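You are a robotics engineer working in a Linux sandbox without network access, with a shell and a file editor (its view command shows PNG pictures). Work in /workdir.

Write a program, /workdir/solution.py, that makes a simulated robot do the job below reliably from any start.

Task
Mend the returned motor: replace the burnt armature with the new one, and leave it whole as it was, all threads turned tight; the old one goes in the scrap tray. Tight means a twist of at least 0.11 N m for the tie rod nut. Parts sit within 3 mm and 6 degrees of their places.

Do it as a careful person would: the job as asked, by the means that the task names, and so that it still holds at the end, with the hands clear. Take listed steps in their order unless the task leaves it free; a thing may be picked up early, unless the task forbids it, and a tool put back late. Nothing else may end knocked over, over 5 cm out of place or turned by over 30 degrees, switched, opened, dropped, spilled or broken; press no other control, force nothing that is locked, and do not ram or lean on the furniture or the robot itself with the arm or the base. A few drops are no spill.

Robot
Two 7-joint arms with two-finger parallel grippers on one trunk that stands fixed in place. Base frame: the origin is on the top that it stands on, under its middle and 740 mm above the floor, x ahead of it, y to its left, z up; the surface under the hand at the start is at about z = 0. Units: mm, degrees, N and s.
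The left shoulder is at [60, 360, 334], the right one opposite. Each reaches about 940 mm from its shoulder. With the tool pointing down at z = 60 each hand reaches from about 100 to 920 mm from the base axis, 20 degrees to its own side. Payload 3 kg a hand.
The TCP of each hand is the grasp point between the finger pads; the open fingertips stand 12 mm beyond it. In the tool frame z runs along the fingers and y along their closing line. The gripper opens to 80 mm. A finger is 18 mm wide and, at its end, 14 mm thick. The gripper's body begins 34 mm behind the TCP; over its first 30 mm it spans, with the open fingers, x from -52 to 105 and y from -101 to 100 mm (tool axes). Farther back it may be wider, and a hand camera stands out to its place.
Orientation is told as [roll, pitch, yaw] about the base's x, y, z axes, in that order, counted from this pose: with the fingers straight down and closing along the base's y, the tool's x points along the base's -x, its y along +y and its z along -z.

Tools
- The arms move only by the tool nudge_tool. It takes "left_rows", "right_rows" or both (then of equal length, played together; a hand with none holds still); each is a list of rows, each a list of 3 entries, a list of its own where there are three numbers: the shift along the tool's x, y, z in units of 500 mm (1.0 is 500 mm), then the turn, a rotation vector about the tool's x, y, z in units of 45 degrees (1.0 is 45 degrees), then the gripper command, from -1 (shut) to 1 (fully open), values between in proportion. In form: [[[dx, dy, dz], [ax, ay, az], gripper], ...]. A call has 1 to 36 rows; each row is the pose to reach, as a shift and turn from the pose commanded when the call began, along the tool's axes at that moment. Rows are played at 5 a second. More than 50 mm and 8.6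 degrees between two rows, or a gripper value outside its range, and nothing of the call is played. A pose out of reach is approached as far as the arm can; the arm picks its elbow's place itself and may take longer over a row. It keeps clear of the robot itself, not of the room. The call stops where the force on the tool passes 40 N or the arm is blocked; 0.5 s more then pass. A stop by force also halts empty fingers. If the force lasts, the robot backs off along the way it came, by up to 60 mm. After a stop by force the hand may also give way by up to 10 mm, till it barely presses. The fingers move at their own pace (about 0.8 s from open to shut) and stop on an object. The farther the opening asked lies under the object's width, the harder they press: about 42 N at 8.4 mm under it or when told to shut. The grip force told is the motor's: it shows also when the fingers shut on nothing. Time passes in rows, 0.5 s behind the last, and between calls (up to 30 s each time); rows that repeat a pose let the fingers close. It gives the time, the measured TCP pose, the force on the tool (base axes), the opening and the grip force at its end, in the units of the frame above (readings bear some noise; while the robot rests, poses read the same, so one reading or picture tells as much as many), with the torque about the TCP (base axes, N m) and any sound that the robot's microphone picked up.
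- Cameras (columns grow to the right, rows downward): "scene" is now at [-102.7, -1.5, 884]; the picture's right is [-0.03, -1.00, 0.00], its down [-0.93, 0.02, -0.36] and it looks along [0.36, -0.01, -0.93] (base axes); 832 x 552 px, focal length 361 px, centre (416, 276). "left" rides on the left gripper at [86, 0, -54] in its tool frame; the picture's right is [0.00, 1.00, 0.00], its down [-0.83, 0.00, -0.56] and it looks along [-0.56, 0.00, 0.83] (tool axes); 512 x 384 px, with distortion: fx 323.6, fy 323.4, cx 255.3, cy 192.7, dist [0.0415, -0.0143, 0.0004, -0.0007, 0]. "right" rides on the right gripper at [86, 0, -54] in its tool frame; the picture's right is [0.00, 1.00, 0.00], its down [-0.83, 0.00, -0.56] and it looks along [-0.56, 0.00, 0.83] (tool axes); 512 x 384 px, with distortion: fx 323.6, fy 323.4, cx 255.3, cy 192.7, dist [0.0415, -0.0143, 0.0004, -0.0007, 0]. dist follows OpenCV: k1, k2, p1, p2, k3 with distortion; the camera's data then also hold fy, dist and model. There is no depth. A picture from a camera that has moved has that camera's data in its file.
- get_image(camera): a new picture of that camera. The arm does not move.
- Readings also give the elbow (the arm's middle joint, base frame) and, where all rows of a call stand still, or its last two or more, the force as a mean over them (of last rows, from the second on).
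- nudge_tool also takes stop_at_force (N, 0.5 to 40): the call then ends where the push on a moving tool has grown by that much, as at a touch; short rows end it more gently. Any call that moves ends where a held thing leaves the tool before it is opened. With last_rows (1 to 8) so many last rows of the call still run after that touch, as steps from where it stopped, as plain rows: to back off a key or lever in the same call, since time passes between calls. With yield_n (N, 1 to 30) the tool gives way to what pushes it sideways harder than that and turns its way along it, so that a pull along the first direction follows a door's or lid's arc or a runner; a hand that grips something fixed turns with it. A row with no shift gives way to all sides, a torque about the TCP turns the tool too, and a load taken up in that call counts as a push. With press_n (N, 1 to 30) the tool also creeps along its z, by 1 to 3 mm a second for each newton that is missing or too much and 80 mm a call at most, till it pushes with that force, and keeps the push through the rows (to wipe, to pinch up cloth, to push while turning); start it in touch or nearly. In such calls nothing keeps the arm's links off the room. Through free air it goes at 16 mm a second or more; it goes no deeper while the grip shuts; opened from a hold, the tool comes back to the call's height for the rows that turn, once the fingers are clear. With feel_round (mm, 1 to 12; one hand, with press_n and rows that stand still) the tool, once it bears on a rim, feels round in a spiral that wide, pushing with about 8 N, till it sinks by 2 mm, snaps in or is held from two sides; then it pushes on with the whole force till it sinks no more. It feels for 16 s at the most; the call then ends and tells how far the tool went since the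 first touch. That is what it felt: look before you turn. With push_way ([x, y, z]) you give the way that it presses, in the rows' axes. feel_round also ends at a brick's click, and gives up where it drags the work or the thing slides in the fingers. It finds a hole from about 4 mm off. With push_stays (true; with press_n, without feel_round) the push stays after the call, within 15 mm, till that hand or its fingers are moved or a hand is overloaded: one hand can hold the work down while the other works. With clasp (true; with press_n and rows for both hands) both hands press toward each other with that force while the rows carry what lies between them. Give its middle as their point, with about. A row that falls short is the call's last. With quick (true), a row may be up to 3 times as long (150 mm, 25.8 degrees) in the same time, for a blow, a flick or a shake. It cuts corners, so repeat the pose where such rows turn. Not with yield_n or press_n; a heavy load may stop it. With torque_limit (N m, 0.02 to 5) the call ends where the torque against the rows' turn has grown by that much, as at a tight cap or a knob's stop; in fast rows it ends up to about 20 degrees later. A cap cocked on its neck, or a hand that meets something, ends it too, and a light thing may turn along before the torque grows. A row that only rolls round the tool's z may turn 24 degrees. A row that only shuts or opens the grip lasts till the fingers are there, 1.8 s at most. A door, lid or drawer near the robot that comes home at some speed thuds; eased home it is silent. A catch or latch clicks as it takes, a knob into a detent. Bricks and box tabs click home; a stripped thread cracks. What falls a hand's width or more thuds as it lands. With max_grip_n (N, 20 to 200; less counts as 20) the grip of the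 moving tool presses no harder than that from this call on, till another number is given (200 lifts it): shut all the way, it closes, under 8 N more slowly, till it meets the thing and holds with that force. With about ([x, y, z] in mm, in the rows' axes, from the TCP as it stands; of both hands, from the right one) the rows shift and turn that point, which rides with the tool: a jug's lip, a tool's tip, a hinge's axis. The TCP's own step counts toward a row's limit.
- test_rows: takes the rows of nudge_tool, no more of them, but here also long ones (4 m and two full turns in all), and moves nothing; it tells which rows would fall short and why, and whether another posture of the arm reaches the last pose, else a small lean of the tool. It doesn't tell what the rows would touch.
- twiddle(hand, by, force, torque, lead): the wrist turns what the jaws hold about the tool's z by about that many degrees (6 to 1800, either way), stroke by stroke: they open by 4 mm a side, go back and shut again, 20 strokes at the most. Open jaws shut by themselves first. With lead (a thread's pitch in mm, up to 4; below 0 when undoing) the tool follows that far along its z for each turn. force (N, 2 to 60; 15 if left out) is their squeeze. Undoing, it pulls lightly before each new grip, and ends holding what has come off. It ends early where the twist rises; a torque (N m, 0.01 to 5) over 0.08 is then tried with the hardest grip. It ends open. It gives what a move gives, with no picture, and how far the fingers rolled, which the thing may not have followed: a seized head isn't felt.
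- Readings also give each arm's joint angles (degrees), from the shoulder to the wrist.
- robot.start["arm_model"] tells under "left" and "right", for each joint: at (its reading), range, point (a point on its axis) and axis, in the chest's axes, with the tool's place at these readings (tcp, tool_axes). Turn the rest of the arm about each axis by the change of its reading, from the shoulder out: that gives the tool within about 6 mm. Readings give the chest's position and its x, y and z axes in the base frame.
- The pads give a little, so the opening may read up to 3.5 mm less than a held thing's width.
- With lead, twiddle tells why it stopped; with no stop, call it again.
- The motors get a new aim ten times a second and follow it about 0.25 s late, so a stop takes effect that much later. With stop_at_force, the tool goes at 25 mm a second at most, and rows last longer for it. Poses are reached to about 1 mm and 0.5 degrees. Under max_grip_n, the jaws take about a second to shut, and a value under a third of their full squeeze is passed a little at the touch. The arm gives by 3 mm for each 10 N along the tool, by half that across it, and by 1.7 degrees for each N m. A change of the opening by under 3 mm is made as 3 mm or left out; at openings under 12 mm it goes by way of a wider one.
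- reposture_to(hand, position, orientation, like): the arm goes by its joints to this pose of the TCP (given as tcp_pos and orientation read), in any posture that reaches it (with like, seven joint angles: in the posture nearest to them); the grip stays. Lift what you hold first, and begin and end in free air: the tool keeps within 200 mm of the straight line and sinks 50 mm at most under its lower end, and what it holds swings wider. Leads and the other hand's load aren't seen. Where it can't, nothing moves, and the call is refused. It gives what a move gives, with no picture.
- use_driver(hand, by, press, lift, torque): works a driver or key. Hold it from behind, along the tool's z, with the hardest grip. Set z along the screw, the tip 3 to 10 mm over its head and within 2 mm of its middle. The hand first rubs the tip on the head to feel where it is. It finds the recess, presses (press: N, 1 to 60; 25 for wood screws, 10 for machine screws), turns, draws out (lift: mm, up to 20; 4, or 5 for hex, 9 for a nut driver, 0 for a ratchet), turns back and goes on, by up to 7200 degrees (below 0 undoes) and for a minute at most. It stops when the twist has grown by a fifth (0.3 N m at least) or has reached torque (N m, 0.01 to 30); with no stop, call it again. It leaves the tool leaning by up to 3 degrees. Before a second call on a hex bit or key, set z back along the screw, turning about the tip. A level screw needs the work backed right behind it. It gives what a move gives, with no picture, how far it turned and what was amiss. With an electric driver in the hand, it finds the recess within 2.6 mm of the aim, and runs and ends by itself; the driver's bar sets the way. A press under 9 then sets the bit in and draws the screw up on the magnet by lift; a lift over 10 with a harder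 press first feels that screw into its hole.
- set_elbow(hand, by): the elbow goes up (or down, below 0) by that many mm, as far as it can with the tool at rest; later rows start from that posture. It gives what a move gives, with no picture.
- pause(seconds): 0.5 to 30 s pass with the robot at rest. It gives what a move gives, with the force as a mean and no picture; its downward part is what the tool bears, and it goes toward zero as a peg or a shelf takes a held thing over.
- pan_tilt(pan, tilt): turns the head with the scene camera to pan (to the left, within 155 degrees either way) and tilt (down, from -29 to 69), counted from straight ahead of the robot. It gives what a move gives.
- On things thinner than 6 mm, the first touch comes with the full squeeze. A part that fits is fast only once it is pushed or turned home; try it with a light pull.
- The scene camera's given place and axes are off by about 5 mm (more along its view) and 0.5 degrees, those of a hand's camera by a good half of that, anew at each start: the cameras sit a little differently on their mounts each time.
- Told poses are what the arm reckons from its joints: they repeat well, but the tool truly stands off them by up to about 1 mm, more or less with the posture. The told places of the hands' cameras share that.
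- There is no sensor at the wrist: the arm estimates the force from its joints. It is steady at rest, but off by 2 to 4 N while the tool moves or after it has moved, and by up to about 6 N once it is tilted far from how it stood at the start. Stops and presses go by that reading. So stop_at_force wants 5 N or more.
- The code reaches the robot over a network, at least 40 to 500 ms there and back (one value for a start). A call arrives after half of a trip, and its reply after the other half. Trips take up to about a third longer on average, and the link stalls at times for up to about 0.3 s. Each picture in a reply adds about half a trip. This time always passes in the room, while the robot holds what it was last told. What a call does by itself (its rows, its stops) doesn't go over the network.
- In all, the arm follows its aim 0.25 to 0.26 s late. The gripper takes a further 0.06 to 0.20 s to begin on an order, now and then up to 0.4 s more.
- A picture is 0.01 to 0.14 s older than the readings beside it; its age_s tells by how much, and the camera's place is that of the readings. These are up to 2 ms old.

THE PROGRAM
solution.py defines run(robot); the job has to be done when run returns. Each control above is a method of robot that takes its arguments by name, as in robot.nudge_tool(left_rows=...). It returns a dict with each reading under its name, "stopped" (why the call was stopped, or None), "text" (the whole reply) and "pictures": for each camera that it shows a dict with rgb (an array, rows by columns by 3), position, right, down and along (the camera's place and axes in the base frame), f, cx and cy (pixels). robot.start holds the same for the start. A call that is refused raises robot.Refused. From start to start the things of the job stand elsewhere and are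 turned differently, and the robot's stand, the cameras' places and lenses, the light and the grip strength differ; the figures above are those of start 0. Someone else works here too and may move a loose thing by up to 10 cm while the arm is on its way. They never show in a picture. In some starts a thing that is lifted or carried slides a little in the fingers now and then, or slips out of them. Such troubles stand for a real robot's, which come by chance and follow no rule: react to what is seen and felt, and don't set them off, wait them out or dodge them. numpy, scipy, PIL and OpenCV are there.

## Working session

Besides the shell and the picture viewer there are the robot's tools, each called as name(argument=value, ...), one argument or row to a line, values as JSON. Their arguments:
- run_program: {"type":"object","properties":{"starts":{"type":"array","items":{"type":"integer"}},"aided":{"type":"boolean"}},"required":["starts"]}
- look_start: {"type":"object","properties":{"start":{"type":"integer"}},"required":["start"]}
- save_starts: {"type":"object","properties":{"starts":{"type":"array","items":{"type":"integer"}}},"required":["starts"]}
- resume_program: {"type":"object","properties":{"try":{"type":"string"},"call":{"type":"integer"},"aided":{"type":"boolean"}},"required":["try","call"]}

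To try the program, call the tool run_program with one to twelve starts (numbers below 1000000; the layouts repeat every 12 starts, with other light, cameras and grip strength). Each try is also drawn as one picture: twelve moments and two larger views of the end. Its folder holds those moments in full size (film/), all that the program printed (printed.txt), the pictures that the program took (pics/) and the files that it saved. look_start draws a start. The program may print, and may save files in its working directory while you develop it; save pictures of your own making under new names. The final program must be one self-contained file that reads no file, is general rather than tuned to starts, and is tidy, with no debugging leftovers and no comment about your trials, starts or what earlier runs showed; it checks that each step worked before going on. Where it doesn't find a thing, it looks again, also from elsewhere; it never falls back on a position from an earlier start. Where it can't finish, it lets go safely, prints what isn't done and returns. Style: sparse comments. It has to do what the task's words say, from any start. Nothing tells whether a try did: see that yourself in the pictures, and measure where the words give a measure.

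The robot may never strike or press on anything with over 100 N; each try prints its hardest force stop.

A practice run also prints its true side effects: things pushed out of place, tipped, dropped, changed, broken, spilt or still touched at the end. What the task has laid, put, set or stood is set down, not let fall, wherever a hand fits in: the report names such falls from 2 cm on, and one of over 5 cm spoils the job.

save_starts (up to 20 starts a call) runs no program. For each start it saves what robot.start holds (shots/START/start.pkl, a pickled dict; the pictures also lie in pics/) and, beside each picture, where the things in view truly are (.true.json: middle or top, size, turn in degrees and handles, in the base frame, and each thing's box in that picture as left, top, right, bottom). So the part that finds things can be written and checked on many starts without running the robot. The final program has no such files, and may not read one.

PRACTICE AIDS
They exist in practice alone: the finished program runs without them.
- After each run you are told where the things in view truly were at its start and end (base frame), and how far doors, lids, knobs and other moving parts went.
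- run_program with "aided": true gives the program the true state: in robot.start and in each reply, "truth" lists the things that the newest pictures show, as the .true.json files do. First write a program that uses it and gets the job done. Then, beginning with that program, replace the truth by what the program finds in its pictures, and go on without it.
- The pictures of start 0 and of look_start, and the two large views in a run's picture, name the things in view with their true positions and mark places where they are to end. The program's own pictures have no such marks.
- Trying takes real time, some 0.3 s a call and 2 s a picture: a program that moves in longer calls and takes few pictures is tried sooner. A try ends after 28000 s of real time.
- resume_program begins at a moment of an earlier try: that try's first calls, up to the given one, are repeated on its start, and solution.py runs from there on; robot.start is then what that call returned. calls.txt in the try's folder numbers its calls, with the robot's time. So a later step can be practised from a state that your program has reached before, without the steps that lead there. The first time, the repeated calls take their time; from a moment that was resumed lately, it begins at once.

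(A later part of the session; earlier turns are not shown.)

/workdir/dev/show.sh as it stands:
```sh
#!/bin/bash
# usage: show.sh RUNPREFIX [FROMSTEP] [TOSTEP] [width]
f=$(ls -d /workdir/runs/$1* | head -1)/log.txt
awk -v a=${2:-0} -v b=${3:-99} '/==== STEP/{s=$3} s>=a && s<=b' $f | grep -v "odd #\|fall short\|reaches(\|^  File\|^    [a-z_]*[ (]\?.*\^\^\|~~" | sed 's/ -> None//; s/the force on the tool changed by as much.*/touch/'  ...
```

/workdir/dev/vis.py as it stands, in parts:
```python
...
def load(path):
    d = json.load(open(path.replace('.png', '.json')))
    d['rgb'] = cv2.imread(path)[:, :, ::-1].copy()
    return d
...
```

```bash
cd /workdir && dev/show.sh 043_start147 1 1 900 | grep -v "odd #\|reaches(" | sed 's/  */ /g; s/\[ /[/g; s/<bound[^)]*)/)/' | cut -c1-210 | head -120
```

```text
 ==== STEP 1 lay the new armature ready after call 21 t 37.2
 > plan_bench()
 > lay_ready(armature)
 > find(armature)
 > examine(L armature Fit(0.80 [319.29 -350.43 0. ] 67.4))
 > measure(L ARMATURE Fit(0.80 [319.29 -350.43 0. ] 67.4) 14)
 L.look() -> | #24 t44 p[320.5 -350.8 86.3] ypr[154.9 -0.1 -0.1] e[0.64 -0.31 0.08] F[0.3 0.5 -0.3] T-0.01 gap 80.0/0 j[45 38 -38 -118]
 locate(ARMATURE Fit(0.80 [319.29 -350.43 0. ] 67.4) 14) -> Fit(0.68 [320.96 -347.23 0. ] 69.1) 
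 L.look() -> | #27 t50 p[319.6 -350.5 86.3] ypr[-24.9 -0.1 -0.2] e[0.2 -0.04 0.01] F[-0.4 0.6 -0.4] T0.07 gap 80.0/0 j[57 18 -18 53]
 locate(ARMATURE Fit(0.68 [320.96 -347.23 0. ] 69.1) 14) -> Fit(0.72 [322.96 -346.19 0. ] 69.5) 
 < measure -> Fit(0.68 [321.96 -346.71 0. ] 69.3) 
 < examine -> Fit(0.68 [321.96 -346.71 0. ] 69.3) 
 < find -> L 
 > pick_armature(L armature)
 > pick(L armature [248])
 best_grasp(L [248] armature) -> Grasp([0. 0. 35.] [30. 50. 90. 0. 0. 12.]) 
 > take(L armature Grasp([0. 0. 35.] [30. 50. 90. 0. 0. 12.]) 6)
 > confirm(L armature)
 L.look() -> | #33 t58 p[322.4 -346.6 80.2] ypr[159.4 0. 0.1] e[0.32 0.09 0.15] F[-1. 0.9 -0.5] T0.06 gap 50.0/0 j[42 43 -44 -112]
 truth new armature [346.0, -391.0, 15.0] yaw -172.0 tilt 90
 !! confirm(L armature) the armature seems to have moved 
 !! take(L armature Grasp([0. 0. 35.] [30. 50. 90. 0. 0. 12.]) 6) the armature seems to have moved 
 !! pick(L armature [248]) the armature seems to have moved 
 !! pick_armature(L armature) the armature seems to have moved 
 !! lay_ready(armature) the armature seems to have moved 
 !! plan_bench() the armature seems to have moved 
 > recover()
 > free_hands()
 ==== STEP 1 lay the new armature ready after call 36 t 64.3
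 > plan_bench()
 > lay_ready(armature)
 > find(armature)
 > examine(L armature Fit(0.68 [321.96 -346.71 0. ] 69.3))
 > measure(L ARMATURE Fit(0.68 [321.96 -346.71 0. ] 69.3) 14)
 L.look() -> | #39 t66 p[321.8 -346.9 85.7] ypr[155.2 0. 0.1] e[-0.12 -0.17 -0.26] F[0. 0.9 0.4] T0.11 gap 56.1/0 j[42 43 -43 -116]
 search(ARMATURE [321.96 -346.71 0. ] 14) -> Fit(0.23 [321.47 -346.32 0. ] 312.0) 
 locate(ARMATURE Fit(0.68 [321.96 -346.71 0. ] 69.3) 14) -> Fit(0.24 [321.6 -346.34 0. ] -47.6) 
 > look_over(L armature Fit(0.68 [321.96 -346.71 0. ] 69.3))
 L.reposture([270. -60. 330.]) | #42 t73 p[270. -60.1 329.8] ypr[-108.6 0. 0. ] e[0. 0. 0.] F[-0.6 0.5 0.6] T0.23 gap 56.1/0 j[61 1 0 -45]
 L.look() -> | #45 t78 p[302.1 -339.2 145.5] ypr[160.1 9.9 0. ] e[0.09 0.05 0.06] F[-0.7 0.1 -0.9] T0.18 gap 56.1/0 j[51 27 -35 -108]
 search(ARMATURE [321.96 -346.71 0. ] 25) -> Fit(0.34 [326.65 -346.46 0. ] 305.1) 
 < look_over -> Fit(0.34 [326.65 -346.46 0. ] 305.1) {'armature': 'unclear'}
 > measure(L ARMATURE Fit(0.34 [326.65 -346.46 0. ] 305.1) 14)
 L.look() -> | #48 t80 p[327. -346.7 86.7] ypr[155.7 0. 0. ] e[0.16 -0.09 0.4 ] F[0.1 1.1 -0.1] T0.05 gap 56.1/0 j[49 31 -31 -121]
 search(ARMATURE [326.65 -346.46 0. ] 14) -> Fit(0.25 [322.25 -346.06 0. ] 311.6) 
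 locate(ARMATURE Fit(0.34 [326.65 -346.46 0. ] 305.1) 14) -> Fit(0.25 [321.94 -346.01 0. ] 312.0) 
 < examine -> Fit(0.34 [326.65 -346.46 0. ] 305.1) {'armature': 'unclear'}
 < find -> L {'armature': 'unclear'}
 > pick_armature(L armature)
 > pick(L armature [248])
 best_grasp(L [248] armature) -> Grasp([0. 0. 17.5] [30. 56. 20. 0. 0. 2.5]) 
 > take(L armature Grasp([0. 0. 17.5] [30. 56. 20. 0. 0. 2.5]) 6)
 L.feel([326.65 -346.46 17.5 ]) -> False | #54 t93 p[326.7 -345.7 16.9] ypr[-35. 0.1 0.1] e[0.05 0.76 -0.6 ] F[0.8 0.4 0.7] T0.28 gap 56.1/0 j[62 9 -11 39]
 !! L.close_on(30 7 16.00) the left hand closed to 0 mm on a thing of 30 mm | #55 t95 p[326.8 -345.8 17.2] ypr[-35. 0.1 0.1] e[0.15 0.66 -0.3 ] F[-0.4 0.8 0.5] T0.20 gap 0.0/29 j[62 9 -11 39]
 !! take(L armature Grasp([0. 0. 17.5] [30. 56. 20. 0. 0. 2.5]) 6) the left hand closed to 0 mm on a thing of 30 mm 
 !! pick(L armature [248]) the left hand closed to 0 mm on a thing of 30 mm 
 !! pick_armature(L armature) the left hand closed to 0 mm on a thing of 30 mm 
 !! lay_ready(armature) the left hand closed to 0 mm on a thing of 30 mm 
 !! plan_bench() the left hand closed to 0 mm on a thing of 30 mm 
 > recover()
 > free_hands()
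 ==== STEP 1 lay the new armature ready after call 58 t 101.9
 > plan_bench()
 > lay_ready(armature)
 > find(armature)
 > examine(L armature Fit(0.34 [326.65 -346.46 0. ] 305.1))
 > look_over(L armature Fit(0.34 [326.65 -346.46 0. ] 305.1))
 L.look() -> | #61 t108 p[306.4 -338.9 144.9] ypr[160. 9.8 0.3] e[0.07 0.13 -0.43] F[-0.1 0.1 -0.5] T0.06 gap 19.9/0 j[29 65 -71 -96]
 truth new armature [381.0, -420.0, 15.0] yaw -137.0 tilt 90
 search(ARMATURE [326.65 -346.46 0. ] 25) -> Fit(0.35 [359.01 -376.52 0. ] 283.8) 
 < look_over -> Fit(0.35 [359.01 -376.52 0. ] 283.8) {'armature': 'unclear'}
 > measure(L ARMATURE Fit(0.35 [359.01 -376.52 0. ] 283.8) 14)
 L.look() -> | #64 t110 p[358.7 -376.1 100.8] ypr[157.2 0.1 0. ] e[-0.27 0.35 -0.16] F[-0.6 1.2 -0.7] T0.13 gap 19.9/0 j[44 63 -63 -118]
 search(ARMATURE [359.01 -376.52 0. ] 14) -> Fit(0.27 [361.32 -377. 0. ] 278.8) 
 locate(ARMATURE Fit(0.35 [359.01 -376.52 0. ] 283.8) 14) -> Fit(0.27 [361.29 -376.99 0. ] 278.8) 
 < examine -> Fit(0.35 [359.01 -376.52 0. ] 283.8) {'armature': 'unclear'}
 < find -> L {'armature': 'unclear'}
 > pick_armature(L armature)
 > pick(L armature [248])
 best_grasp(L [248] armature) -> Grasp([0. 0. 35.] [30. 50. 90. 0. 0. 12.]) 
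 > take(L armature Grasp([0. 0. 35.] [30. 50. 90. 0. 0. 12.]) 6)
 STOP #70 nudge_tool stopped in row 23 (left hand): touch
 L.feel([359.01 -376.52 35. ]) -> True | #70 t125 p[359.8 -376.6 40.3] ypr[13.8 -0.2 0.1] e[0. 0. 0.] F[-0.6 1.7 -1.4] T0.08 gap 50.0/0 j[50 46 -49 93]
 !! L.close_on(30 7 6.00) the left hand closed to 0 mm on a thing of 30 mm | #71 t127 p[359.4 -376.7 40.3] ypr[13.8 -0.2 0.1] e[-0.4 -0.1 0. ] F[-0.8 1.3 -1.6] T0.08 gap 0.0/33 j[50 46 -49 93]
 !! take(L armature Grasp([0. 0. 35.] [30. 50. 90. 0. 0. 12.]) 6) the left hand closed to 0 mm on a thing of 30 mm 
 !! pick(L armature [248]) the left hand closed to 0 mm on a thing of 30 mm 
 !! pick_armature(L armature) the left hand closed to 0 mm on a thing of 30 mm 
 !! lay_ready(armature) the left hand closed to 0 mm on a thing of 30 mm 
 !! plan_bench() the left hand closed to 0 mm on a thing of 30 mm 
 > recover()
 > free_hands()
 ==== STEP 1 lay the new armature ready after call 74 t 132.7
 > plan_bench()
 > lay_ready(armature)
 > find(armature)
 L.reposture([270. -60. 330.]) | #77 t141 p[269.9 -59.8 330.3] ypr[-108.3 0.2 0.1] e[0. 0. 0.] F[-0.7 -0.7 -1.9] T-0.02 gap 19.9/0 j[61 2 0 -45]
 L.reposture([10. 920. 400.]) | #80 t151 p[11. 919.7 400.1] ypr[50.1 -0. -0.1] e[0. 0. 0.] F[-0.9 0.5 -1.8] T-0.06 gap 19.9/0 j[-84 -10 0 -45]
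 > examine(R armature Fit(0.35 [359.01 -376.52 0. ] 283.8))
 > look_over(R armature Fit(0.35 [359.01 -376.52 0. ] 283.8))
 R.reposture([400. -460. 380.]) | #81 t153 p[400. -459.8 379.5] ypr[28.6 0.1 0. ] e[0. 0. 0.] F[-0.8 0.3 0.4] T0.16 gap 80.0/0 j[-17 0 0 -45]
 R.look() -> | #84 t156 p[412.5 -395.5 205.1] ypr[-20.3 25.2 -0.4] e[0.34 0.24 -0.13] F[-0.9 1.4 0.6] T0.19 gap 80.0/0 j[-22 14 7 7]
 truth new armature [381.0, -422.0, 15.0] yaw -137.0 tilt 90
 search(ARMATURE [359.01 -376.52 0. ] 25) -> Fit(0.37 [362.97 -379.96 0. ] 286.6) 
 < look_over -> Fit(0.37 [362.97 -379.96 0. ] 286.6) {'armature': 'unclear'}
 > measure(R ARMATURE Fit(0.37 [362.97 -379.96 0. ] 286.6) 14)
 R.look() -> | #87 t160 p[363.1 -380. 116.7] ypr[-48.6 -0.1 0.2] e[0.05 -0.06 0.52] F[-1.6 -0.6 0.3] T0.11 gap 80.0/0 j[-22 23 15 34]
 search(ARMATURE [362.97 -379.96 0. ] 14) -> Fit(0.25 [367.22 -392.57 0. ] 285.9) 
 locate(ARMATURE Fit(0.37 [362.97 -379.96 0. ] 286.6) 14) -> Fit(0.25 [367.4 -392.48 0. ] 285.9) 
 < examine -> Fit(0.37 [362.97 -379.96 0. ] 286.6) {'armature': 'unclear'}
 < find -> R {'armature': 'unclear'}
 > pick_armature(R armature)
 > pick(R armature [248])
 best_grasp(R [248] armature) -> Grasp([0. 0. 35.] [30. 50. 90. 0. 0. 12.]) 
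 > take(R armature Grasp([0. 0. 35.] [30. 50. 90. 0. 0. 12.]) 6)
 STOP #93 nudge_tool stopped in row 23 (right hand): touch
 R.feel([362.97 -379.96 35. ]) -> True | #93 t170 p[363.5 -380.6 41.8] ypr[16.6 -0.2 0.1] e[0. 0. 0.] F[-0.9 -0.1 0.1] T0.13 gap 50.0/0 j[-9 1 -13 -10]
 !! R.close_on(30 7 6.00) the right hand closed to 0 mm on a thing of 30 mm | #94 t172 p[363.1 -380.7 41.8] ypr[16.6 -0.2 0.1] e[-0.4 -0.1 0. ] F[-0.4 1.5 0. ] T0.17 gap 0.0/34 j[-9 1 -13 -10]
 !! take(R armature Grasp([0. 0. 35.] [30. 50. 90. 0. 0. 12.]) 6) the right hand closed to 0 mm on a thing of 30 mm 
 !! pick(R armature [248]) the right hand closed to 0 mm on a thing of 30 mm 
 !! pick_armature(R armature) the right hand closed to 0 mm on a thing of 30 mm 
```

```bash
cd /workdir && dev/show.sh 043_start148 1 1 900 | grep -v "odd #\|reaches(" | sed 's/  */ /g; s/\[ /[/g; s/<bound[^)]*)/)/' | cut -c1-210 | sed -n 14,60p; echo ......; dev/show.sh 043_start148 13 13 900 | grep -v "odd #\|reaches(" | sed 's/  */ /g; s/\[ /[/g; s/<bound[^)]*)/)/' | cut -c1-210 | sed -n 22,70p
```

```text
 best_grasp(L [248] armature) -> Grasp([31. 0. 17.5] [12.5 40.5 20. 0. 0. 6.5]) 
 > take(L armature Grasp([31. 0. 17.5] [12.5 40.5 20. 0. 0. 6.5]) 6)
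 > confirm(L armature)
 L.look() -> | #31 t57 p[87.9 -118. 62.8] ypr[126.1 0. -0.1] e[-0.04 0.01 0.25] F[-1.5 3.3 0.2] T0.03 gap 39.9/0 j[52 29 -30 -125]
 truth new armature [92.0, -85.0, 15.0] yaw 6.0 tilt 90
 !! confirm(L armature) the armature seems to have moved 
 !! take(L armature Grasp([31. 0. 17.5] [12.5 40.5 20. 0. 0. 6.5]) 6) the armature seems to have moved 
 !! pick(L armature [248]) the armature seems to have moved 
 !! pick_armature(L armature) the armature seems to have moved 
 !! lay_ready(armature) the armature seems to have moved 
 !! plan_bench() the armature seems to have moved 
 > recover()
 > free_hands()
 ==== STEP 1 lay the new armature ready after call 34 t 63.1
 > plan_bench()
 > lay_ready(armature)
 > find(armature)
 > examine(L armature Fit(0.72 [96.44 -147.81 0. ] 105.9))
 > measure(L ARMATURE Fit(0.72 [96.44 -147.81 0. ] 105.9) 14)
 L.reposture([270. -60. 330.]) | #37 t70 p[269.5 -60. 329.7] ypr[-108.6 0.1 0. ] e[0. 0. 0.] F[1.7 0.6 2. ] T0.10 gap 46.0/0 j[61 1 0 -45]
 L.look() -> | #40 t73 p[91.1 -146.6 132.3] ypr[160. -5. 0.] e[0.1 -0.17 0.28] F[0.5 1.8 1.4] T0.07 gap 46.0/0 j[72 12 2 -117]
 search(ARMATURE [96.44 -147.81 0. ] 14) -> Fit(0.16 [96.98 -134.82 0. ] 85.9) 
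 locate(ARMATURE Fit(0.72 [96.44 -147.81 0. ] 105.9) 14) -> Fit(0.16 [98.12 -134.71 0. ] 87.5) 
 > look_over(L armature Fit(0.72 [96.44 -147.81 0. ] 105.9))
 L.look() -> | #43 t75 p[110.2 -153.3 146.1] ypr[160.1 -5.1 -0.1] e[0.27 -0.42 -0.19] F[-0.3 0.9 0.3] T-0.07 gap 46.0/0 j[70 12 2 -119]
 search(ARMATURE [96.44 -147.81 0. ] 25) -> Fit(0.25 [113.77 -118.16 0. ] 148.1) 
 < look_over -> Fit(0.25 [113.77 -118.16 0. ] 148.1) {'armature': 'unclear'}
 > measure(L ARMATURE Fit(0.25 [113.77 -118.16 0. ] 148.1) 14)
 L.look() -> | #46 t83 p[108.8 -149.6 127.2] ypr[-100. 10.2 -0.1] e[0.44 -0.05 0.45] F[-1.8 2.5 -0.7] T0.12 gap 46.0/0 j[88 -3 -2 -13]
 search(ARMATURE [113.77 -118.16 0. ] 14) -> Fit(0.26 [105.81 -108.7 0. ] 106.2) 
 locate(ARMATURE Fit(0.25 [113.77 -118.16 0. ] 148.1) 14) -> Fit(0.26 [105.36 -108.9 0. ] 106.1) 
 < examine -> Fit(0.25 [113.77 -118.16 0. ] 148.1) {'armature': 'unclear'}
 < find -> L {'armature': 'unclear'}
 > pick_armature(L armature)
 > pick(L armature [248])
 best_grasp(L [248] armature) -> Grasp([0. 0. 17.5] [30. 56. 200. 0. 0. 2.5]) 
 > take(L armature Grasp([0. 0. 17.5] [30. 56. 200. 0. 0. 2.5]) 6)
 L.feel([113.77 -118.16 17.5 ]) -> False | #52 t98 p[113.8 -118.7 17.1] ypr[-12. 0.1 0. ] e[0.03 -0.54 -0.4 ] F[0. 0.1 -0.3] T0.05 gap 56.1/0 j[98 -11 20 56]
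 !! L.close_on(30 7 16.00) the left hand closed to 0 mm on a thing of 30 mm | #53 t99 p[114. -118.6 17.1] ypr[-12. 0. 0.] e[0.23 -0.44 -0.4 ] F[0.1 0. -0.4] T0.02 gap 0.0/21 j[98 -11 20 56]
 !! take(L armature Grasp([0. 0. 17.5] [30. 56. 200. 0. 0. 2.5]) 6) the left hand closed to 0 mm on a thing of 30 mm 
 !! pick(L armature [248]) the left hand closed to 0 mm on a thing of 30 mm 
 !! pick_armature(L armature) the left hand closed to 0 mm on a thing of 30 mm 
 !! lay_ready(armature) the left hand closed to 0 mm on a thing of 30 mm 
 !! plan_bench() the left hand closed to 0 mm on a thing of 30 mm 
 > recover()
 > free_hands()
 ==== STEP 1 lay the new armature ready after call 56 t 106.2
......
 < find -> L 
 > pick(L bearing [720])
 best_grasp(L [720] bearing) -> Grasp([0. 0. 13.5] [19. 35. 324. 0. 0. 0.]) 
 > take(L bearing Grasp([0. 0. 13.5] [19. 35. 324. 0. 0. 0.]) 6)
 > confirm(L bearing)
 L.look() -> | #533 t1224 p[172.4 65.5 58.3] ypr[-156. 0.2 -0.1] e[-0.43 0.25 -0.2 ] F[0.4 -1.1 -1.4] T0.03 gap 35.5/0 j[53 11 -13 -77]
 L.feel([172.83 65.25 13.5 ]) -> False | #534 t1230 p[172.7 65.3 13.6] ypr[-156. 0.2 -0.1] e[-0.13 0.05 0.1 ] F[-0.5 -0.1 -1.4] T0.03 gap 35.5/0 j[69 -4 -18 -73]
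 L.close_on(19 7 6.00) | #535 t1231 p[172.6 65.4 13.5] ypr[-156. 0.2 -0.1] e[-0.23 0.15 0. ] F[-0.6 0.1 -1. ] T0.05 gap 17.2/27 j[69 -4 -18 -73]
 L.hold(bearing Fit(0.65 [172.83 65.25 0. ] 240.0) Grasp([0. 0. 13.5] [19. 35. 324. 0. 0. 0.])) | #535 t1231 p[172.6 65.4 13.5] ypr[-156. 0.2 -0.1] e[-0.23 0.15 0. ] F[-0.6 0.1 -1. ] T0.05 gap 17.2/27 j[69 -4 -
 < pick -> L 
 > lower_onto(bearing)
 STOP #540 nudge_tool stopped in row 12 (left hand): touch
 L.feel([216.01 -150.11 122.2 ] 6 1) -> True | #540 t1246 p[216. -150.3 130.2] ypr[-90.2 -0.2 0. ] e[0. 0. 0.] F[1. 2.2 0.3] T0.04 gap 17.2/28 j[50 22 -11 -9]
 !! L.settle([210.05 -150.05 117. ] ypr[-90.4 0. 0. ] [0.1 0. 15.5]) the bearing slipped out of the left hand | #543 t1250 p[210.4 -150.2 134. ] ypr[-90.7 0.3 0. ] e[0. 0. 0.] F[-0.7 1.4 0.5] T0.07 gap 0.0/19 j
 !! lower_onto(bearing) the bearing slipped out of the left hand 
 !! fit(bearing) the bearing slipped out of the left hand 
 > recover()
 > free_hands()
 > find(bearing <generator object Job.sightings at 0x7f5c2f61c3d0>)
 L.look() -> | #549 t1257 p[254. -186. 245.7] ypr[-39.8 24.9 0. ] e[0.24 0.24 0.16] F[-1.2 2. -1. ] T0.04 gap 19.9/0 j[50 18 4 28]
 truth rear bearing [209.0, -150.0, 112.0] yaw -57.0 tilt 4
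 search(BEARING [210.4 -150.2 0. ] 200 ) -> Fit(0.61 [246.09 -83.67 0. ] 0.0) 
 > examine(L bearing Fit(0.61 [246.09 -83.67 0. ] 0.0))
 > look_over(L bearing Fit(0.61 [246.09 -83.67 0. ] 0.0))
 L.look() -> | #552 t1259 p[289.7 -119.9 205.3] ypr[-40. 24.8 -0.1] e[0.42 -0.07 -0.02] F[0.2 0.5 -1.2] T0.01 gap 19.9/0 j[45 16 4 21]
 search(BEARING [246.09 -83.67 0. ] 25) -> Fit(0.60 [247.3 -86.56 0. ] 0.0) 
 < look_over -> Fit(0.60 [247.3 -86.56 0. ] 0.0) {'bearing': 'unclear'}
 > measure(L BEARING Fit(0.60 [247.3 -86.56 0. ] 0.0) 14)
 L.look() -> | #555 t1263 p[247.2 -86.4 167.2] ypr[-22.2 5.3 0.1] e[-0.08 0.13 -0.65] F[-1.6 0.8 -1. ] T0.03 gap 19.9/0 j[49 17 2 42]
 locate(BEARING Fit(0.60 [247.3 -86.56 0. ] 0.0) 14) -> Fit(0.48 [248.33 -86.59 0. ] 0.0) 
 < examine -> Fit(0.60 [247.3 -86.56 0. ] 0.0) {'bearing': 'unclear'}
 < find -> L {'bearing': 'unclear'}
 ==== STEP 13 fit the bearing after call 555 t 1262.6
 > fit(bearing)
 > measure_site(bearing)
 > measure(L RODS Fit(0.78 [210.05 -150.05 0. ] -90.4))
 L.look() -> | #558 t1265 p[209.9 -150.6 177.2] ypr[-28.5 0.2 0. ] e[-0.13 -0.46 -0.68] F[1.7 1.8 -0.6] T0.09 gap 19.9/0 j[54 19 -5 48]
 locate(RODS Fit(0.78 [210.05 -150.05 0. ] -90.4) 8.00) -> Fit(0.83 [209.69 -149.97 0. ] -90.4) 
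 L.look() -> | #561 t1271 p[210.6 -150.1 177.8] ypr[151.1 -0.1 -0.3] e[0.48 -0.06 -0.17] F[1. 1.3 -1.5] T-0.08 gap 19.9/0 j[34 39 -13 -125]
 locate(RODS Fit(0.83 [209.69 -149.97 0. ] -90.4) 8.00) -> Fit(0.79 [210.05 -150.12 0. ] -90.4) 
 < measure -> Fit(0.79 [209.87 -150.05 0. ] -90.4) {'bearing': 'unclear'}
 > fetch(bearing)
 > find(bearing)
 > examine(L bearing Fit(0.60 [247.3 -86.56 0. ] 0.0))
 > look_over(L bearing Fit(0.60 [247.3 -86.56 0. ] 0.0))
 L.look() -> | #564 t1274 p[194.1 -105.4 205. ] ypr[-159.8 25.2 0. ] e[-0.3 0.35 -0.28] F[-0.2 -1.1 -2.7] T0.09 gap 19.9/0 j[45 35 -34 -54]
 search(BEARING [247.3 -86.56 0. ] 25) -> Fit(0.59 [247.13 -86.89 0. ] 0.0) 
 < look_over -> Fit(0.59 [247.13 -86.89 0. ] 0.0) {'bearing': 'unclear'}
 > measure(L BEARING Fit(0.59 [247.13 -86.89 0. ] 0.0) 14)
```

```bash
cd /workdir && cat dev/pic.py dev/sheet.py dev/replay.py dev/off.py; python dev/pic.py 043_start144 "truth rear bearing .294" 3; python dev/pic.py 043_start148 "truth rear bearing .209" 2
```

```text
import re, glob, sys
def looks(run):
    """yields (line number, picture file) for each hand-camera look in the log"""
    pics = {c: iter(sorted(glob.glob(run + '/pics/*_%s.png' % n), key=lambda f: int(f.split('/')[-1].split('_')[0]))[1:]) for c, n in (('L', 'left'), ('R', 'right'))}
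    for i, l in enumerate(open(run + '/log.txt'), 1):
        m = re.search(r'([LR])\.look\(\)', l)
        if m: yield i, next(pics[m[1]], None)
if __name__ == '__main__':   # pic.py RUN REGEX [count] : pictures from the look before the first match on
    run = glob.glob('/workdir/runs/%s*' % sys.argv[1])[0]
    n = next(i for i, l in enumerate(open(run + '/log.txt'), 1) if re.search(sys.argv[2], l))
    L = list(looks(run)); k = max(j for j, (i, f) in enumerate(L) if i <= n)
    print(' '.join(f for i, f in L[k:k + int((sys.argv + [1])[3])]))
import sys,glob
from PIL import Image, ImageDraw
# usage: sheet.py out cols scale rot180(0/1) files...
out,cols,sc,r=sys.argv[1],int(sys.argv[2]),float(sys.argv[3]),int(sys.argv[4])
fs=sys.argv[5:]
ims=[]
for f in fs:
    im=Image.open(f).convert('RGB')
    if r: im=im.rotate(180)
    im=im.resize((int(im.width*sc),int(im.height*sc)),Image.LANCZOS)
    ImageDraw.Draw(im).text((3,3),f.split('/')[-1],fill=(255,255,0))
    ims.append(im)
w=max(i.width for i in ims);h=max(i.height for i in ims)
W=Image.new('RGB',(w*cols,h*((len(ims)+cols-1)//cols)))
for i,im in enumerate(ims): W.paste(im,((i%cols)*w,(i//cols)*h))
W.save(out)
import re, glob, sys
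sys.path.insert(0, '/workdir/dev')
from vis import load
from off import *
def cases(pattern):
    """(run, picture file, kind, shape name, guess, result) for each logged locate/search on a hand picture"""
    for run in sorted(glob.glob('/workdir/runs/' + pattern)):
        pics = {c: iter(sorted(glob.glob(run + '/pics/*_%s.png' % n), key=lambda f: int(f.split('/')[-1].split('_')[0]))[1:]) for c, n in (('L', 'left'), ('R', 'right'))}
        cur = None
        for l in open(run + '/log.txt'):
            m = re.search(r'([LR])\.look\(\)', l)
            if m: cur = next(pics[m[1]], None)
            m = re.search(r'(locate|search)\((\w+) .*-> Fit\(([-\d.]+) \[([^\]]*)\] ([-\d.]+)\)', l)
            if m and cur: yield run.split('/')[-1], cur, m[1], m[2], Fit(float(m[3]), np.array(m[4].split(), float), float(m[5]))
import json, glob, numpy as np
exec(''.join(open(f).read() for f in sorted(glob.glob('/workdir/src/*.py'))))
np.set_printoptions(suppress=True, precision=1, linewidth=200)
T = json.load(open('/workdir/dev/things.json'))
class FakeArm(Arm):
    def __init__(self, name, side):
        self.name, self.side = name, side
        self.base = np.array([60.0, 360.0 * side, 0.0])
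L, R = FakeArm('left', 1), FakeArm('right', -1)
def layout(k):
    b = Bench()
    b.things.update({n: Fit(1, np.array(p, float), y) for n, (p, y) in T[str(k)].items()})
    b.things['left bin'] = Fit(1, np.array([545., 520, 0]), 0); b.things['right bin'] = Fit(1, np.array([545., -520, 0]), 0)
    return b
/workdir/runs/043_start144/pics/555_left.png /workdir/runs/043_start144/pics/558_left.png /workdir/runs/043_start144/pics/561_left.png
/workdir/runs/043_start148/pics/607_left.png /workdir/runs/043_start148/pics/610_left.png
```

```bash
cd /workdir && python dev/sheet.py /tmp/s.png 2 1.4 0 runs/043_start144/pics/555_left.png runs/043_start144/pics/558_left.png $(python dev/pic.py 043_start144 "locate.BEARING Fit.-1.04" 1) runs/043_start148/pics/607_left.png
```

```text
(no output)
```

View /tmp/s.png

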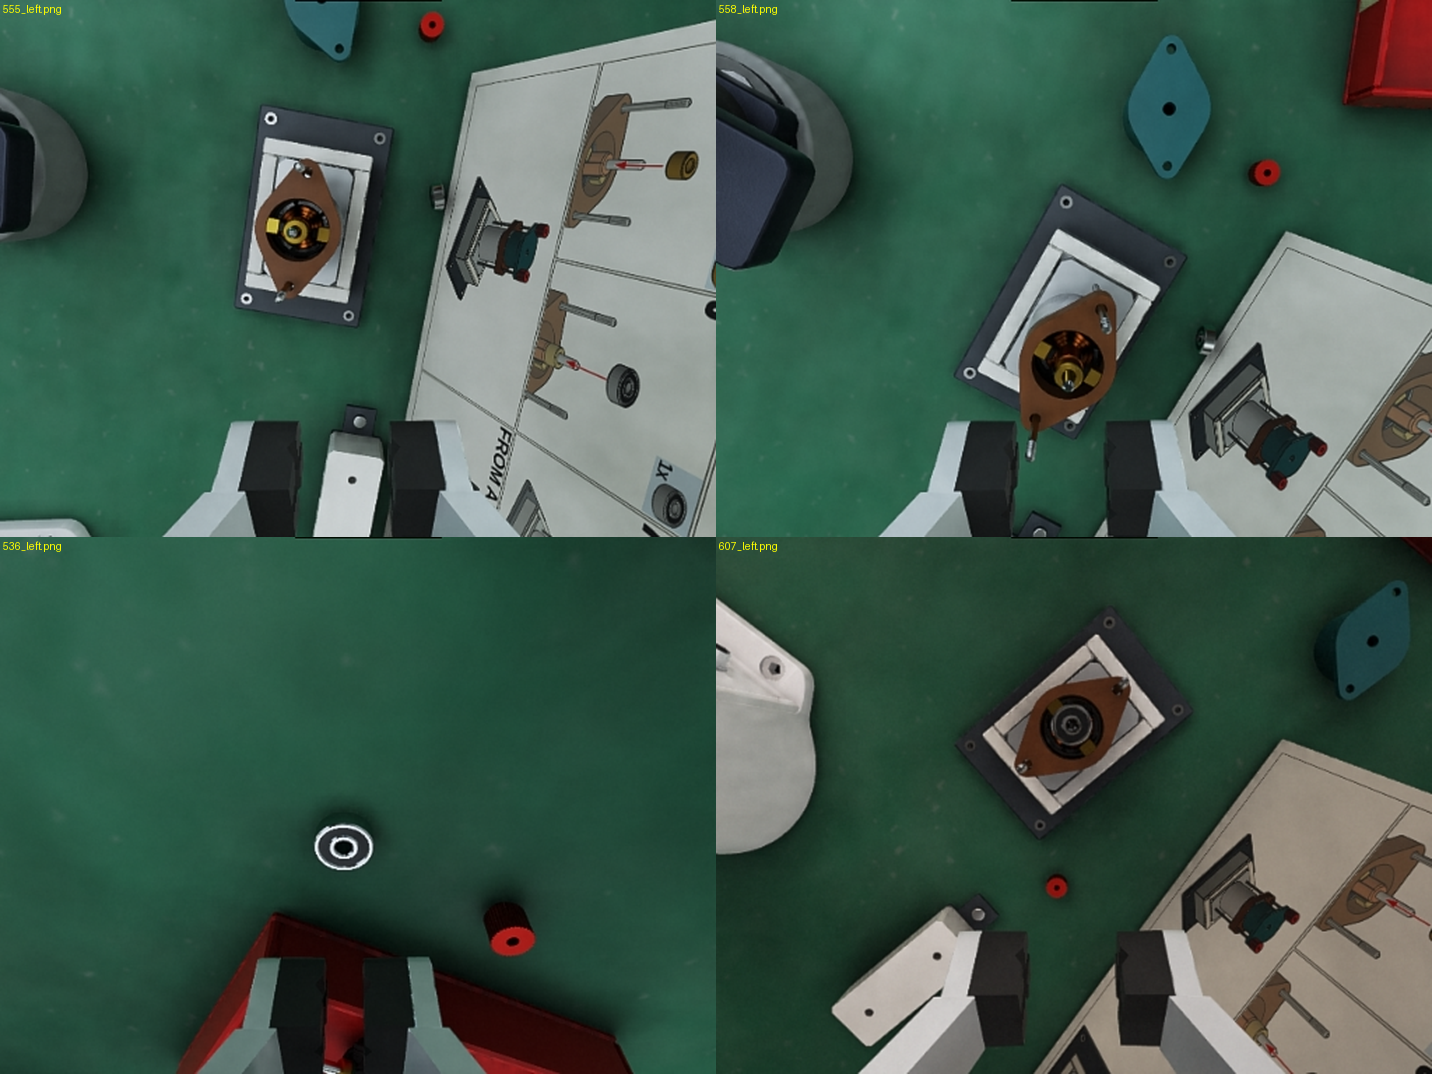

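```bash
cd /workdir && tail -42 runs/043_start144/log.txt | sed 's/  */ /g; s/\[ /[/g' | cut -c1-330 | grep -v "^ *>\|^ <" | head -30; echo ....; tail -40 runs/043_start147/log.txt | sed 's/  */ /g; s/\[ /[/g' | cut -c1-330 | grep -v "^ *>\|^ <" | head -24; echo; dev/show.sh 043_start140 5 5 900 | sed 's/  */ /g; s/\[ /[/g' | cut -c1-200 | head -50
```

```text
 !! let_go(L) the left hand fell short of its aim 
 odd #688 {'left hand would fall short': 'row 1, 2, 3, 4, 5, 6, 7, 8, 9, 10, 11, 12, 13, 14, 15, 16, 17, 18, 19, 20, 21 (row 1: joint 5, 6 at its end (1 is at the shoulder); short by 5.0 mm and 3.0 degrees; another posture of the arm reaches the last pose)'}
 odd #689 {'left hand would fall short': 'row 1, 2, 3, 4, 5, 6, 7, 8, 9, 10, 11, 12, 13, 14, 15, 16, 17, 18, 19, 20, 21, 22, 23 (row 1: joint 5, 6 at its end (1 is at the shoulder); short by 11.0 mm and 0.0 degrees; another posture of the arm reaches the last pose)'}
 odd #690 {'left hand would fall short': 'row 1, 2, 3, 4, 5, 6, 7, 8, 9, 10, 11 (row 1: joint 5, 6 at its end (1 is at the shoulder); short by 12.0 mm and 4.0 degrees; another posture of the arm reaches the last pose)'}
 odd #691 {'left hand would fall short': 'row 1, 2, 3, 4, 5, 6, 7, 8, 9, 10, 11, 12, 13, 14, 15, 16, 17, 18, 19, 20, 21, 22, 23, 24 (row 1: joint 5, 6 at its end (1 is at the shoulder); short by 15.0 mm and 0.0 degrees; another posture of the arm reaches the last pose)'
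 odd #692 {'left hand would fall short': 'row 1, 2, 3, 4, 5, 6, 7, 8, 9, 10, 11, 12, 13 (row 1: joint 5, 6 at its end (1 is at the shoulder); short by 11.0 mm and 0.0 degrees; another posture of the arm reaches the last pose)'}
 odd #693 {'left hand would fall short': 'row 1, 2, 3, 4, 5, 6, 7, 8, 9, 10, 11, 12, 13, 14, 15, 16, 17, 18, 19, 20, 21, 22, 23, 24, 25 (row 1: joint 5, 6 at its end (1 is at the shoulder); short by 17.0 mm and 0.0 degrees; another posture of the arm reaches the last po
 odd #694 {'left hand would fall short': 'row 1, 2, 3, 4, 5, 6, 7, 8, 9, 10, 11, 12, 13, 14 (row 1: joint 5, 6 at its end (1 is at the shoulder); short by 15.0 mm and 0.0 degrees; another posture of the arm reaches the last pose)'}
 odd #695 {'left hand would fall short': 'row 1, 2, 3, 4, 5, 6, 7, 8, 9, 10, 11, 12, 13, 14, 15, 16, 17, 18, 19, 20, 21, 22, 23, 24, 25, 26, 27, 28 (row 1: joint 5, 6 at its end (1 is at the shoulder); short by 19.0 mm and 0.0 degrees; another posture of the arm reaches
 odd #696 {'left hand would fall short': 'row 1, 2, 3, 4, 5, 6, 7, 8, 9, 10, 11, 12, 13, 14, 15 (row 1: joint 5, 6 at its end (1 is at the shoulder); short by 17.0 mm and 0.0 degrees; another posture of the arm reaches the last pose)'}
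 odd #697 {'left hand would fall short': 'row 1, 2, 3, 4, 5, 6, 7, 8, 9, 10, 11, 12, 13, 14, 15, 16, 17, 18, 19, 20, 21, 22, 23, 24, 25, 26, 27, 28, 29, 30 (row 1: joint 5, 6 at its end (1 is at the shoulder); short by 19.0 mm and 0.0 degrees; another posture of the arm
 odd #698 {'left hand out of reach, approached as far as the arm can': 'row 1 (row 1: joint 5, 6 at its end (1 is at the shoulder); short by 17.0 mm and 0.0 degrees)'}
 !! let_go(R) the left hand fell short of its aim 
 odd #701 {'left hand would fall short': 'row 1, 2, 3, 4, 5, 6, 7, 8, 9, 10, 11, 12, 13, 14, 15, 16, 17, 18, 19, 20, 21 (row 1: joint 5, 6 at its end (1 is at the shoulder); short by 5.0 mm and 3.0 degrees; another posture of the arm reaches the last pose)'}
 odd #702 {'left hand would fall short': 'row 1, 2, 3, 4, 5, 6, 7, 8, 9, 10, 11, 12, 13, 14, 15, 16, 17, 18, 19, 20, 21, 22, 23 (row 1: joint 5, 6 at its end (1 is at the shoulder); short by 11.0 mm and 0.0 degrees; another posture of the arm reaches the last pose)'}
 odd #703 {'left hand would fall short': 'row 1, 2, 3, 4, 5, 6, 7, 8, 9, 10, 11 (row 1: joint 5, 6 at its end (1 is at the shoulder); short by 12.0 mm and 4.0 degrees; another posture of the arm reaches the last pose)'}
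 odd #704 {'left hand would fall short': 'row 1, 2, 3, 4, 5, 6, 7, 8, 9, 10, 11, 12, 13, 14, 15, 16, 17, 18, 19, 20, 21, 22, 23, 24 (row 1: joint 5, 6 at its end (1 is at the shoulder); short by 15.0 mm and 0.0 degrees; another posture of the arm reaches the last pose)'
 odd #705 {'left hand would fall short': 'row 1, 2, 3, 4, 5, 6, 7, 8, 9, 10, 11, 12, 13 (row 1: joint 5, 6 at its end (1 is at the shoulder); short by 11.0 mm and 0.0 degrees; another posture of the arm reaches the last pose)'}
 odd #706 {'left hand would fall short': 'row 1, 2, 3, 4, 5, 6, 7, 8, 9, 10, 11, 12, 13, 14, 15, 16, 17, 18, 19, 20, 21, 22, 23, 24, 25, 26 (row 1: joint 5, 6 at its end (1 is at the shoulder); short by 17.0 mm and 0.0 degrees; another posture of the arm reaches the las
 odd #707 {'left hand would fall short': 'row 1, 2, 3, 4, 5, 6, 7, 8, 9, 10, 11, 12, 13, 14 (row 1: joint 5, 6 at its end (1 is at the shoulder); short by 15.0 mm and 0.0 degrees; another posture of the arm reaches the last pose)'}
 odd #708 {'left hand would fall short': 'row 1, 2, 3, 4, 5, 6, 7, 8, 9, 10, 11, 12, 13, 14, 15, 16, 17, 18, 19, 20, 21, 22, 23, 24, 25, 26, 27, 28 (row 1: joint 5, 6 at its end (1 is at the shoulder); short by 19.0 mm and 0.0 degrees; another posture of the arm reaches
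 odd #709 {'left hand would fall short': 'row 1, 2, 3, 4, 5, 6, 7, 8, 9, 10, 11, 12, 13, 14, 15, 16 (row 1: joint 5, 6 at its end (1 is at the shoulder); short by 17.0 mm and 0.0 degrees; another posture of the arm reaches the last pose)'}
 odd #710 {'left hand would fall short': 'row 1, 2, 3, 4, 5, 6, 7, 8, 9, 10, 11, 12, 13, 14, 15, 16, 17, 18, 19, 20, 21, 22, 23, 24, 25, 26, 27, 28, 29, 30 (row 1: joint 5, 6 at its end (1 is at the shoulder); short by 19.0 mm and 0.0 degrees; another posture of the arm
 odd #711 {'left hand out of reach, approached as far as the arm can': 'row 1 (row 1: joint 5, 6 at its end (1 is at the shoulder); short by 17.0 mm and 0.0 degrees)'}
 !! let_go(L) the left hand fell short of its aim 
 odd #712 {'left hand would fall short': 'row 1, 2, 3, 4, 5, 6, 7, 8, 9, 10, 11, 12, 13, 14, 15, 16, 17, 18, 19, 20, 21 (row 1: joint 5, 6 at its end (1 is at the shoulder); short by 5.0 mm and 3.0 degrees; another posture of the arm reaches the last pose)'}
 odd #713 {'left hand would fall short': 'row 1, 2, 3, 4, 5, 6, 7, 8, 9, 10, 11, 12, 13, 14, 15, 16, 17, 18, 19, 20, 21, 22, 23 (row 1: joint 5, 6 at its end (1 is at the shoulder); short by 11.0 mm and 0.0 degrees; another posture of the arm reaches the last pose)'}
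 odd #714 {'left hand would fall short': 'row 1, 2, 3, 4, 5, 6, 7, 8, 9, 10, 11 (row 1: joint 5, 6 at its end (1 is at the shoulder); short by 12.0 mm and 4.0 degrees; another posture of the arm reaches the last pose)'}
 odd #715 {'left hand would fall short': 'row 1, 2, 3, 4, 5, 6, 7, 8, 9, 10, 11, 12, 13, 14, 15, 16, 17, 18, 19, 20, 21, 22, 23, 24 (row 1: joint 5, 6 at its end (1 is at the shoulder); short by 15.0 mm and 0.0 degrees; another posture of the arm reaches the last pose)'
 odd #716 {'left hand would fall short': 'row 1, 2, 3, 4, 5, 6, 7, 8, 9, 10, 11, 12, 13 (row 1: joint 5, 6 at its end (1 is at the shoulder); short by 11.0 mm and 0.0 degrees; another posture of the arm reaches the last pose)'}
....
 odd #229 {'right hand would fall short': 'row 1, 2, 3, 4, 5 (row 1: joint 5, 6 at its end (1 is at the shoulder); short by 31.0 mm and 5.0 degrees; another posture of the arm reaches the last pose)'}
 odd #230 {'right hand would fall short': 'row 1, 2, 3, 4, 5, 6, 7, 8 (row 1: joint 5, 6 at its end (1 is at the shoulder); short by 18.0 mm and 0.0 degrees; another posture of the arm reaches the last pose)'}
 odd #231 {'right hand would fall short': 'row 1, 2, 3, 4, 5, 6, 7, 8 (row 1: joint 5, 6 at its end (1 is at the shoulder); short by 20.0 mm and 6.0 degrees; another posture of the arm reaches the last pose)'}
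 odd #232 {'right hand would fall short': 'row 1, 2, 3, 4, 5, 6, 7, 8, 9, 10, 11, 12, 13, 14 (row 1: joint 5, 6 at its end (1 is at the shoulder); short by 10.0 mm and 0.0 degrees; another posture of the arm reaches the last pose)'}
 odd #233 {'right hand would fall short': 'row 1, 2, 3, 4, 5, 6, 7 (row 1: joint 5, 6 at its end (1 is at the shoulder); short by 12.0 mm and 0.0 degrees; another posture of the arm reaches the last pose)'}
 odd #234 {'right hand would fall short': 'row 1, 2, 3, 4, 5, 6, 7, 8, 9, 10 (row 1: joint 5, 6 at its end (1 is at the shoulder); short by 12.0 mm and 0.0 degrees; another posture of the arm reaches the last pose)'}
 odd #235 {'right hand would fall short': 'row 1, 2, 3, 4, 5, 6, 7, 8, 9, 10 (row 1: joint 5, 6 at its end (1 is at the shoulder); short by 12.0 mm and 0.0 degrees; another posture of the arm reaches the last pose)'}
 odd #236 {'right hand would fall short': 'row 1, 2, 3, 4, 5, 6, 7, 8, 9, 10, 11, 12, 13, 14, 15, 16 (row 1: joint 5, 6 at its end (1 is at the shoulder); short by 12.0 mm and 0.0 degrees; another posture of the arm reaches the last pose)'}
 odd #237 {'right hand would fall short': 'row 1, 2, 3, 4, 5, 6, 7 (row 1: joint 5, 6 at its end (1 is at the shoulder); short by 16.0 mm and 0.0 degrees; another posture of the arm reaches the last pose)'}
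 odd #238 {'right hand would fall short': 'row 1, 2, 3, 4, 5, 6, 7, 8, 9, 10, 11 (row 1: joint 5, 6 at its end (1 is at the shoulder); short by 16.0 mm and 0.0 degrees; another posture of the arm reaches the last pose)'}
 odd #239 {'right hand out of reach, approached as far as the arm can': 'row 1 (row 1: joint 5, 6 at its end (1 is at the shoulder); short by 15.0 mm and 0.0 degrees)'}
 !! let_go(R) the right hand fell short of its aim 
 odd #242 {'right hand would fall short': 'row 1, 2, 3, 4, 5 (row 1: joint 5, 6 at its end (1 is at the shoulder); short by 31.0 mm and 5.0 degrees; another posture of the arm reaches the last pose)'}
 odd #243 {'right hand would fall short': 'row 1, 2, 3, 4, 5, 6, 7, 8 (row 1: joint 5, 6 at its end (1 is at the shoulder); short by 18.0 mm and 0.0 degrees; another posture of the arm reaches the last pose)'}
 odd #244 {'right hand would fall short': 'row 1, 2, 3, 4, 5, 6, 7, 8 (row 1: joint 5, 6 at its end (1 is at the shoulder); short by 20.0 mm and 6.0 degrees; another posture of the arm reaches the last pose)'}
 odd #245 {'right hand would fall short': 'row 1, 2, 3, 4, 5, 6, 7, 8, 9, 10, 11, 12, 13, 14 (row 1: joint 5, 6 at its end (1 is at the shoulder); short by 10.0 mm and 0.0 degrees; another posture of the arm reaches the last pose)'}
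 odd #246 {'right hand would fall short': 'row 1, 2, 3, 4, 5, 6, 7 (row 1: joint 5, 6 at its end (1 is at the shoulder); short by 12.0 mm and 0.0 degrees; another posture of the arm reaches the last pose)'}
 odd #247 {'right hand would fall short': 'row 1, 2, 3, 4, 5, 6, 7, 8, 9, 10 (row 1: joint 5, 6 at its end (1 is at the shoulder); short by 12.0 mm and 0.0 degrees; another posture of the arm reaches the last pose)'}
 odd #248 {'right hand would fall short': 'row 1, 2, 3, 4, 5, 6, 7, 8, 9, 10 (row 1: joint 5, 6 at its end (1 is at the shoulder); short by 12.0 mm and 0.0 degrees; another posture of the arm reaches the last pose)'}
 odd #249 {'right hand would fall short': 'row 1, 2, 3, 4, 5, 6, 7, 8, 9, 10, 11, 12, 13, 14, 15, 16 (row 1: joint 5, 6 at its end (1 is at the shoulder); short by 12.0 mm and 0.0 degrees; another posture of the arm reaches the last pose)'}
 odd #250 {'right hand would fall short': 'row 1, 2, 3, 4, 5, 6, 7 (row 1: joint 5, 6 at its end (1 is at the shoulder); short by 16.0 mm and 0.0 degrees; another posture of the arm reaches the last pose)'}
 odd #251 {'right hand would fall short': 'row 1, 2, 3, 4, 5, 6, 7, 8, 9, 10, 11 (row 1: joint 5, 6 at its end (1 is at the shoulder); short by 16.0 mm and 0.0 degrees; another posture of the arm reaches the last pose)'}
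 odd #252 {'right hand out of reach, approached as far as the arm can': 'row 1 (row 1: joint 5, 6 at its end (1 is at the shoulder); short by 15.0 mm and 0.0 degrees)'}
 !! let_go(L) the right hand fell short of its aim 

 ==== STEP 5 take out the old armature after call 181 t 359.9
 > hand_over_old()
 > probe(bearing)
 > touch([209.99 -150.51 160. ] -89.79 8 103.20 7.00)
 STOP #185 nudge_tool stopped in row 29 (left hand): touch
 L.feel([209.99 -150.51 115.3 ] 7.00 1.50) -> True | #185 t372 p[211. -151.3 121.7] ypr[-90. 0. 0.1] e[0. 0. 0.] F[0.4 -0.5 1.4] T0.09 gap 8.1/0 j[95 -20 11 -24]
 < touch -> 109.60 
 < probe -> 102.60 
 > grip_at([209.99 -150.51 108.1 ] -89.79 33)
 L.feel([209.99 -150.51 108.1 ]) -> False | #190 t380 p[210. -150.1 107.9] ypr[-89.4 -0.1 0.1] e[0.01 0.41 -0.2 ] F[0.3 -0.7 -0.1] T0.05 gap 33.0/0 j[93 -18 12 -24]
 < grip_at -> L 
 L.close_on(19) | #191 t381 p[210. -150.1 107.9] ypr[-89.4 -0.1 0.1] e[0.01 0.41 -0.2 ] F[0.2 -0.6 0.2] T0.05 gap 17.4/33 j[92 -18 12 -24]
 L.hold(old armature Fit(0.69 [209.99 -150.51 14.6 ] -89.8)) | #191 t381 p[210. -150.1 107.9] ypr[-89.4 -0.1 0.1] e[0.01 0.41 -0.2 ] F[0.2 -0.6 0.2] T0.05 gap 17.4/33 j[92 -18 12 -24]
 > present()
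 R.reposture([400. -460. 380.] -90) | #197 t396 p[399.8 -459.9 379.8] ypr[-89.8 -0.2 0. ] e[0. 0. 0.] F[-0.4 -0.3 -1.8] T0.00 gap 51.9/0 j[-16 0 0 73]
 R.feel([320. 98.19 349.15]) -> False | #202 t413 p[319.8 97.9 349.2] ypr[-90.2 115.1 -0. ] e[-0.2 -0.29 0.05] F[-4. 4.4 -3.5] T-0.54 gap 51.9/0 j[32 12 140 17]
 !! R.close_on(30) the right hand closed to 43 mm on a thing of 30 mm | #203 t414 p[319.7 97.9 349.2] ypr[-90.1 115.1 0. ] e[-0.3 -0.29 0.05] F[-4. 4.4 -3.3] T-0.52 gap 43.2/34 j[32 12 140 17]
 !! hand_over_old() the right hand closed to 43 mm on a thing of 30 mm 
 > recover()
 > free_hands()
 ==== STEP 5 take out the old armature after call 204 t 415.1
 > hand_over_old()
 > present()
 R.close_on(30) | #206 t418 p[320.3 98.1 349.5] ypr[-90.1 115.1 0. ] e[0.3 -0.09 0.35] F[-1.7 5.7 -4.3] T-0.35 gap 29.4/32 j[32 12 140 17]
 R.hold(old armature Fit(1.00 [320. 100. 305.] 0.0) Grasp([-0.85 0. 16.81] [30. 46. 180. 25. 0. 0.])) | #206 t418 p[320.3 98.1 349.5] ypr[-90.1 115.1 0. ] e[0.3 -0.09 0.35] F[-1.7 5.7 -4.3] T-0.35 gap
 L.hold(bearing Fit(1.00 [320. 100. 393.] -90.0) Grasp([0. 0. 13.5] [19. 35. 0. 0. 0. 0.])) | #206 t418 p[320.4 99.9 398.6] ypr[-89.8 0.1 -0.2] e[0.17 -0.22 0.31] F[-0.2 -0.5 0.2] T-0.11 gap 17.4/34 j
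```

```bash
cd /workdir && cat dev/kin.py | head -60; python - <<'E'
import pickle,glob
s=pickle.load(open(sorted(glob.glob('shots/*/start.pkl'))[0],'rb'))
m=s['arm_model']['left']
for k,v in m.items():
    if k=='joints':
        for j in v: print(j)
    else: print(k,v)
E
```

```text
import numpy as np, pickle
from scipy.spatial.transform import Rotation as Rot
class Kin:
    def __init__(s, start, side):
        m = start['arm_model'][side]; c = np.array(start['chest position'])
        s.at = np.radians(m['at']); s.lim = np.radians(m['range'])
        s.pt = np.array(m['point']) + c; s.ax = np.array(m['axis']); s.ax /= np.linalg.norm(s.ax, axis=1)[:, None]
        s.tcp = np.array(m['tcp']) + c; s.R = np.array(m['tool_axes']).T
    def fk(s, q):
        R, t = np.eye(3), np.zeros(3); P, A = [], []
        for i in range(7):
            P.append(R @ s.pt[i] + t); A.append(R @ s.ax[i])
            x, y, z = s.ax[i]; K = np.array([[0, -z, y], [z, 0, -x], [-y, x, 0]]); d = q[i] - s.at[i]
            Q = np.eye(3) + np.sin(d) * K + (1 - np.cos(d)) * K @ K
            t = t + R @ (s.pt[i] - Q @ s.pt[i]); R = R @ Q
        return R @ s.tcp + t, R @ s.R, np.array(P), np.array(A)
    def ik(s, p, R, q, it=60):
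        q = np.array(q, float); mid = s.lim.mean(1); half = (s.lim[:, 1] - s.lim[:, 0]) / 2
        for k in range(it):
            x, S, P, A = s.fk(q)
            e = np.r_[(p - x) / 300, Rot.from_matrix(R @ S.T).as_rotvec()]
            J = np.vstack([np.cross(A, x - P).T / 300, A.T])
            Ji = J.T @ np.linalg.inv(J @ J.T + 1e-3 * np.eye(6))
            u = (q - mid) / half
            d = Ji @ e + (np.eye(7) - Ji @ J) @ (-0.15 * u ** 5 - 0.02 * u) * (k < it - 10)
            d *= min(1, 0.3 / (np.abs(d).max() + 1e-9))
            q = np.clip(q + d, s.lim[:, 0], s.lim[:, 1])
        return q, np.linalg.norm(e) * 300
    def margin(s, q): return np.degrees(np.minimum(q - s.lim[:, 0], s.lim[:, 1] - q))
at [1.45, -11.8, 0.38, 129.19, 0.09, 62.62, 1.77]
range [[-164.0, 164.0], [-99.0, 99.0], [-164.0, 164.0], [6.0, 174.0], [-164.0, 164.0], [-33.0, 179.0], [-209.0, 119.0]]
point [[60.0, 360.0, 0.0], [60.0, 360.0, 0.0], [-4.6, 361.6, 309.4], [76.1, 359.0, 326.2], [454.8, 347.2, 222.9], [454.8, 347.2, 222.9], [542.8, 344.5, 115.8]]
axis [[0.0, 0.0, -1.0], [0.0252, 0.9997, 0.0], [0.2045, -0.0052, -0.9789], [0.0317, 0.9995, 0.0013], [-0.8875, 0.0275, 0.46], [0.031, 0.9995, 0.0], [0.0001, 0.0, 1.0]]
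slides [False, False, False, False, False, False, False]
tcp [542.8, 344.5, 15.8]
tool_axes [[-1.0, 0.0, 0.0001], [0.0, 1.0, 0.0], [-0.0001, 0.0, -1.0]]
```

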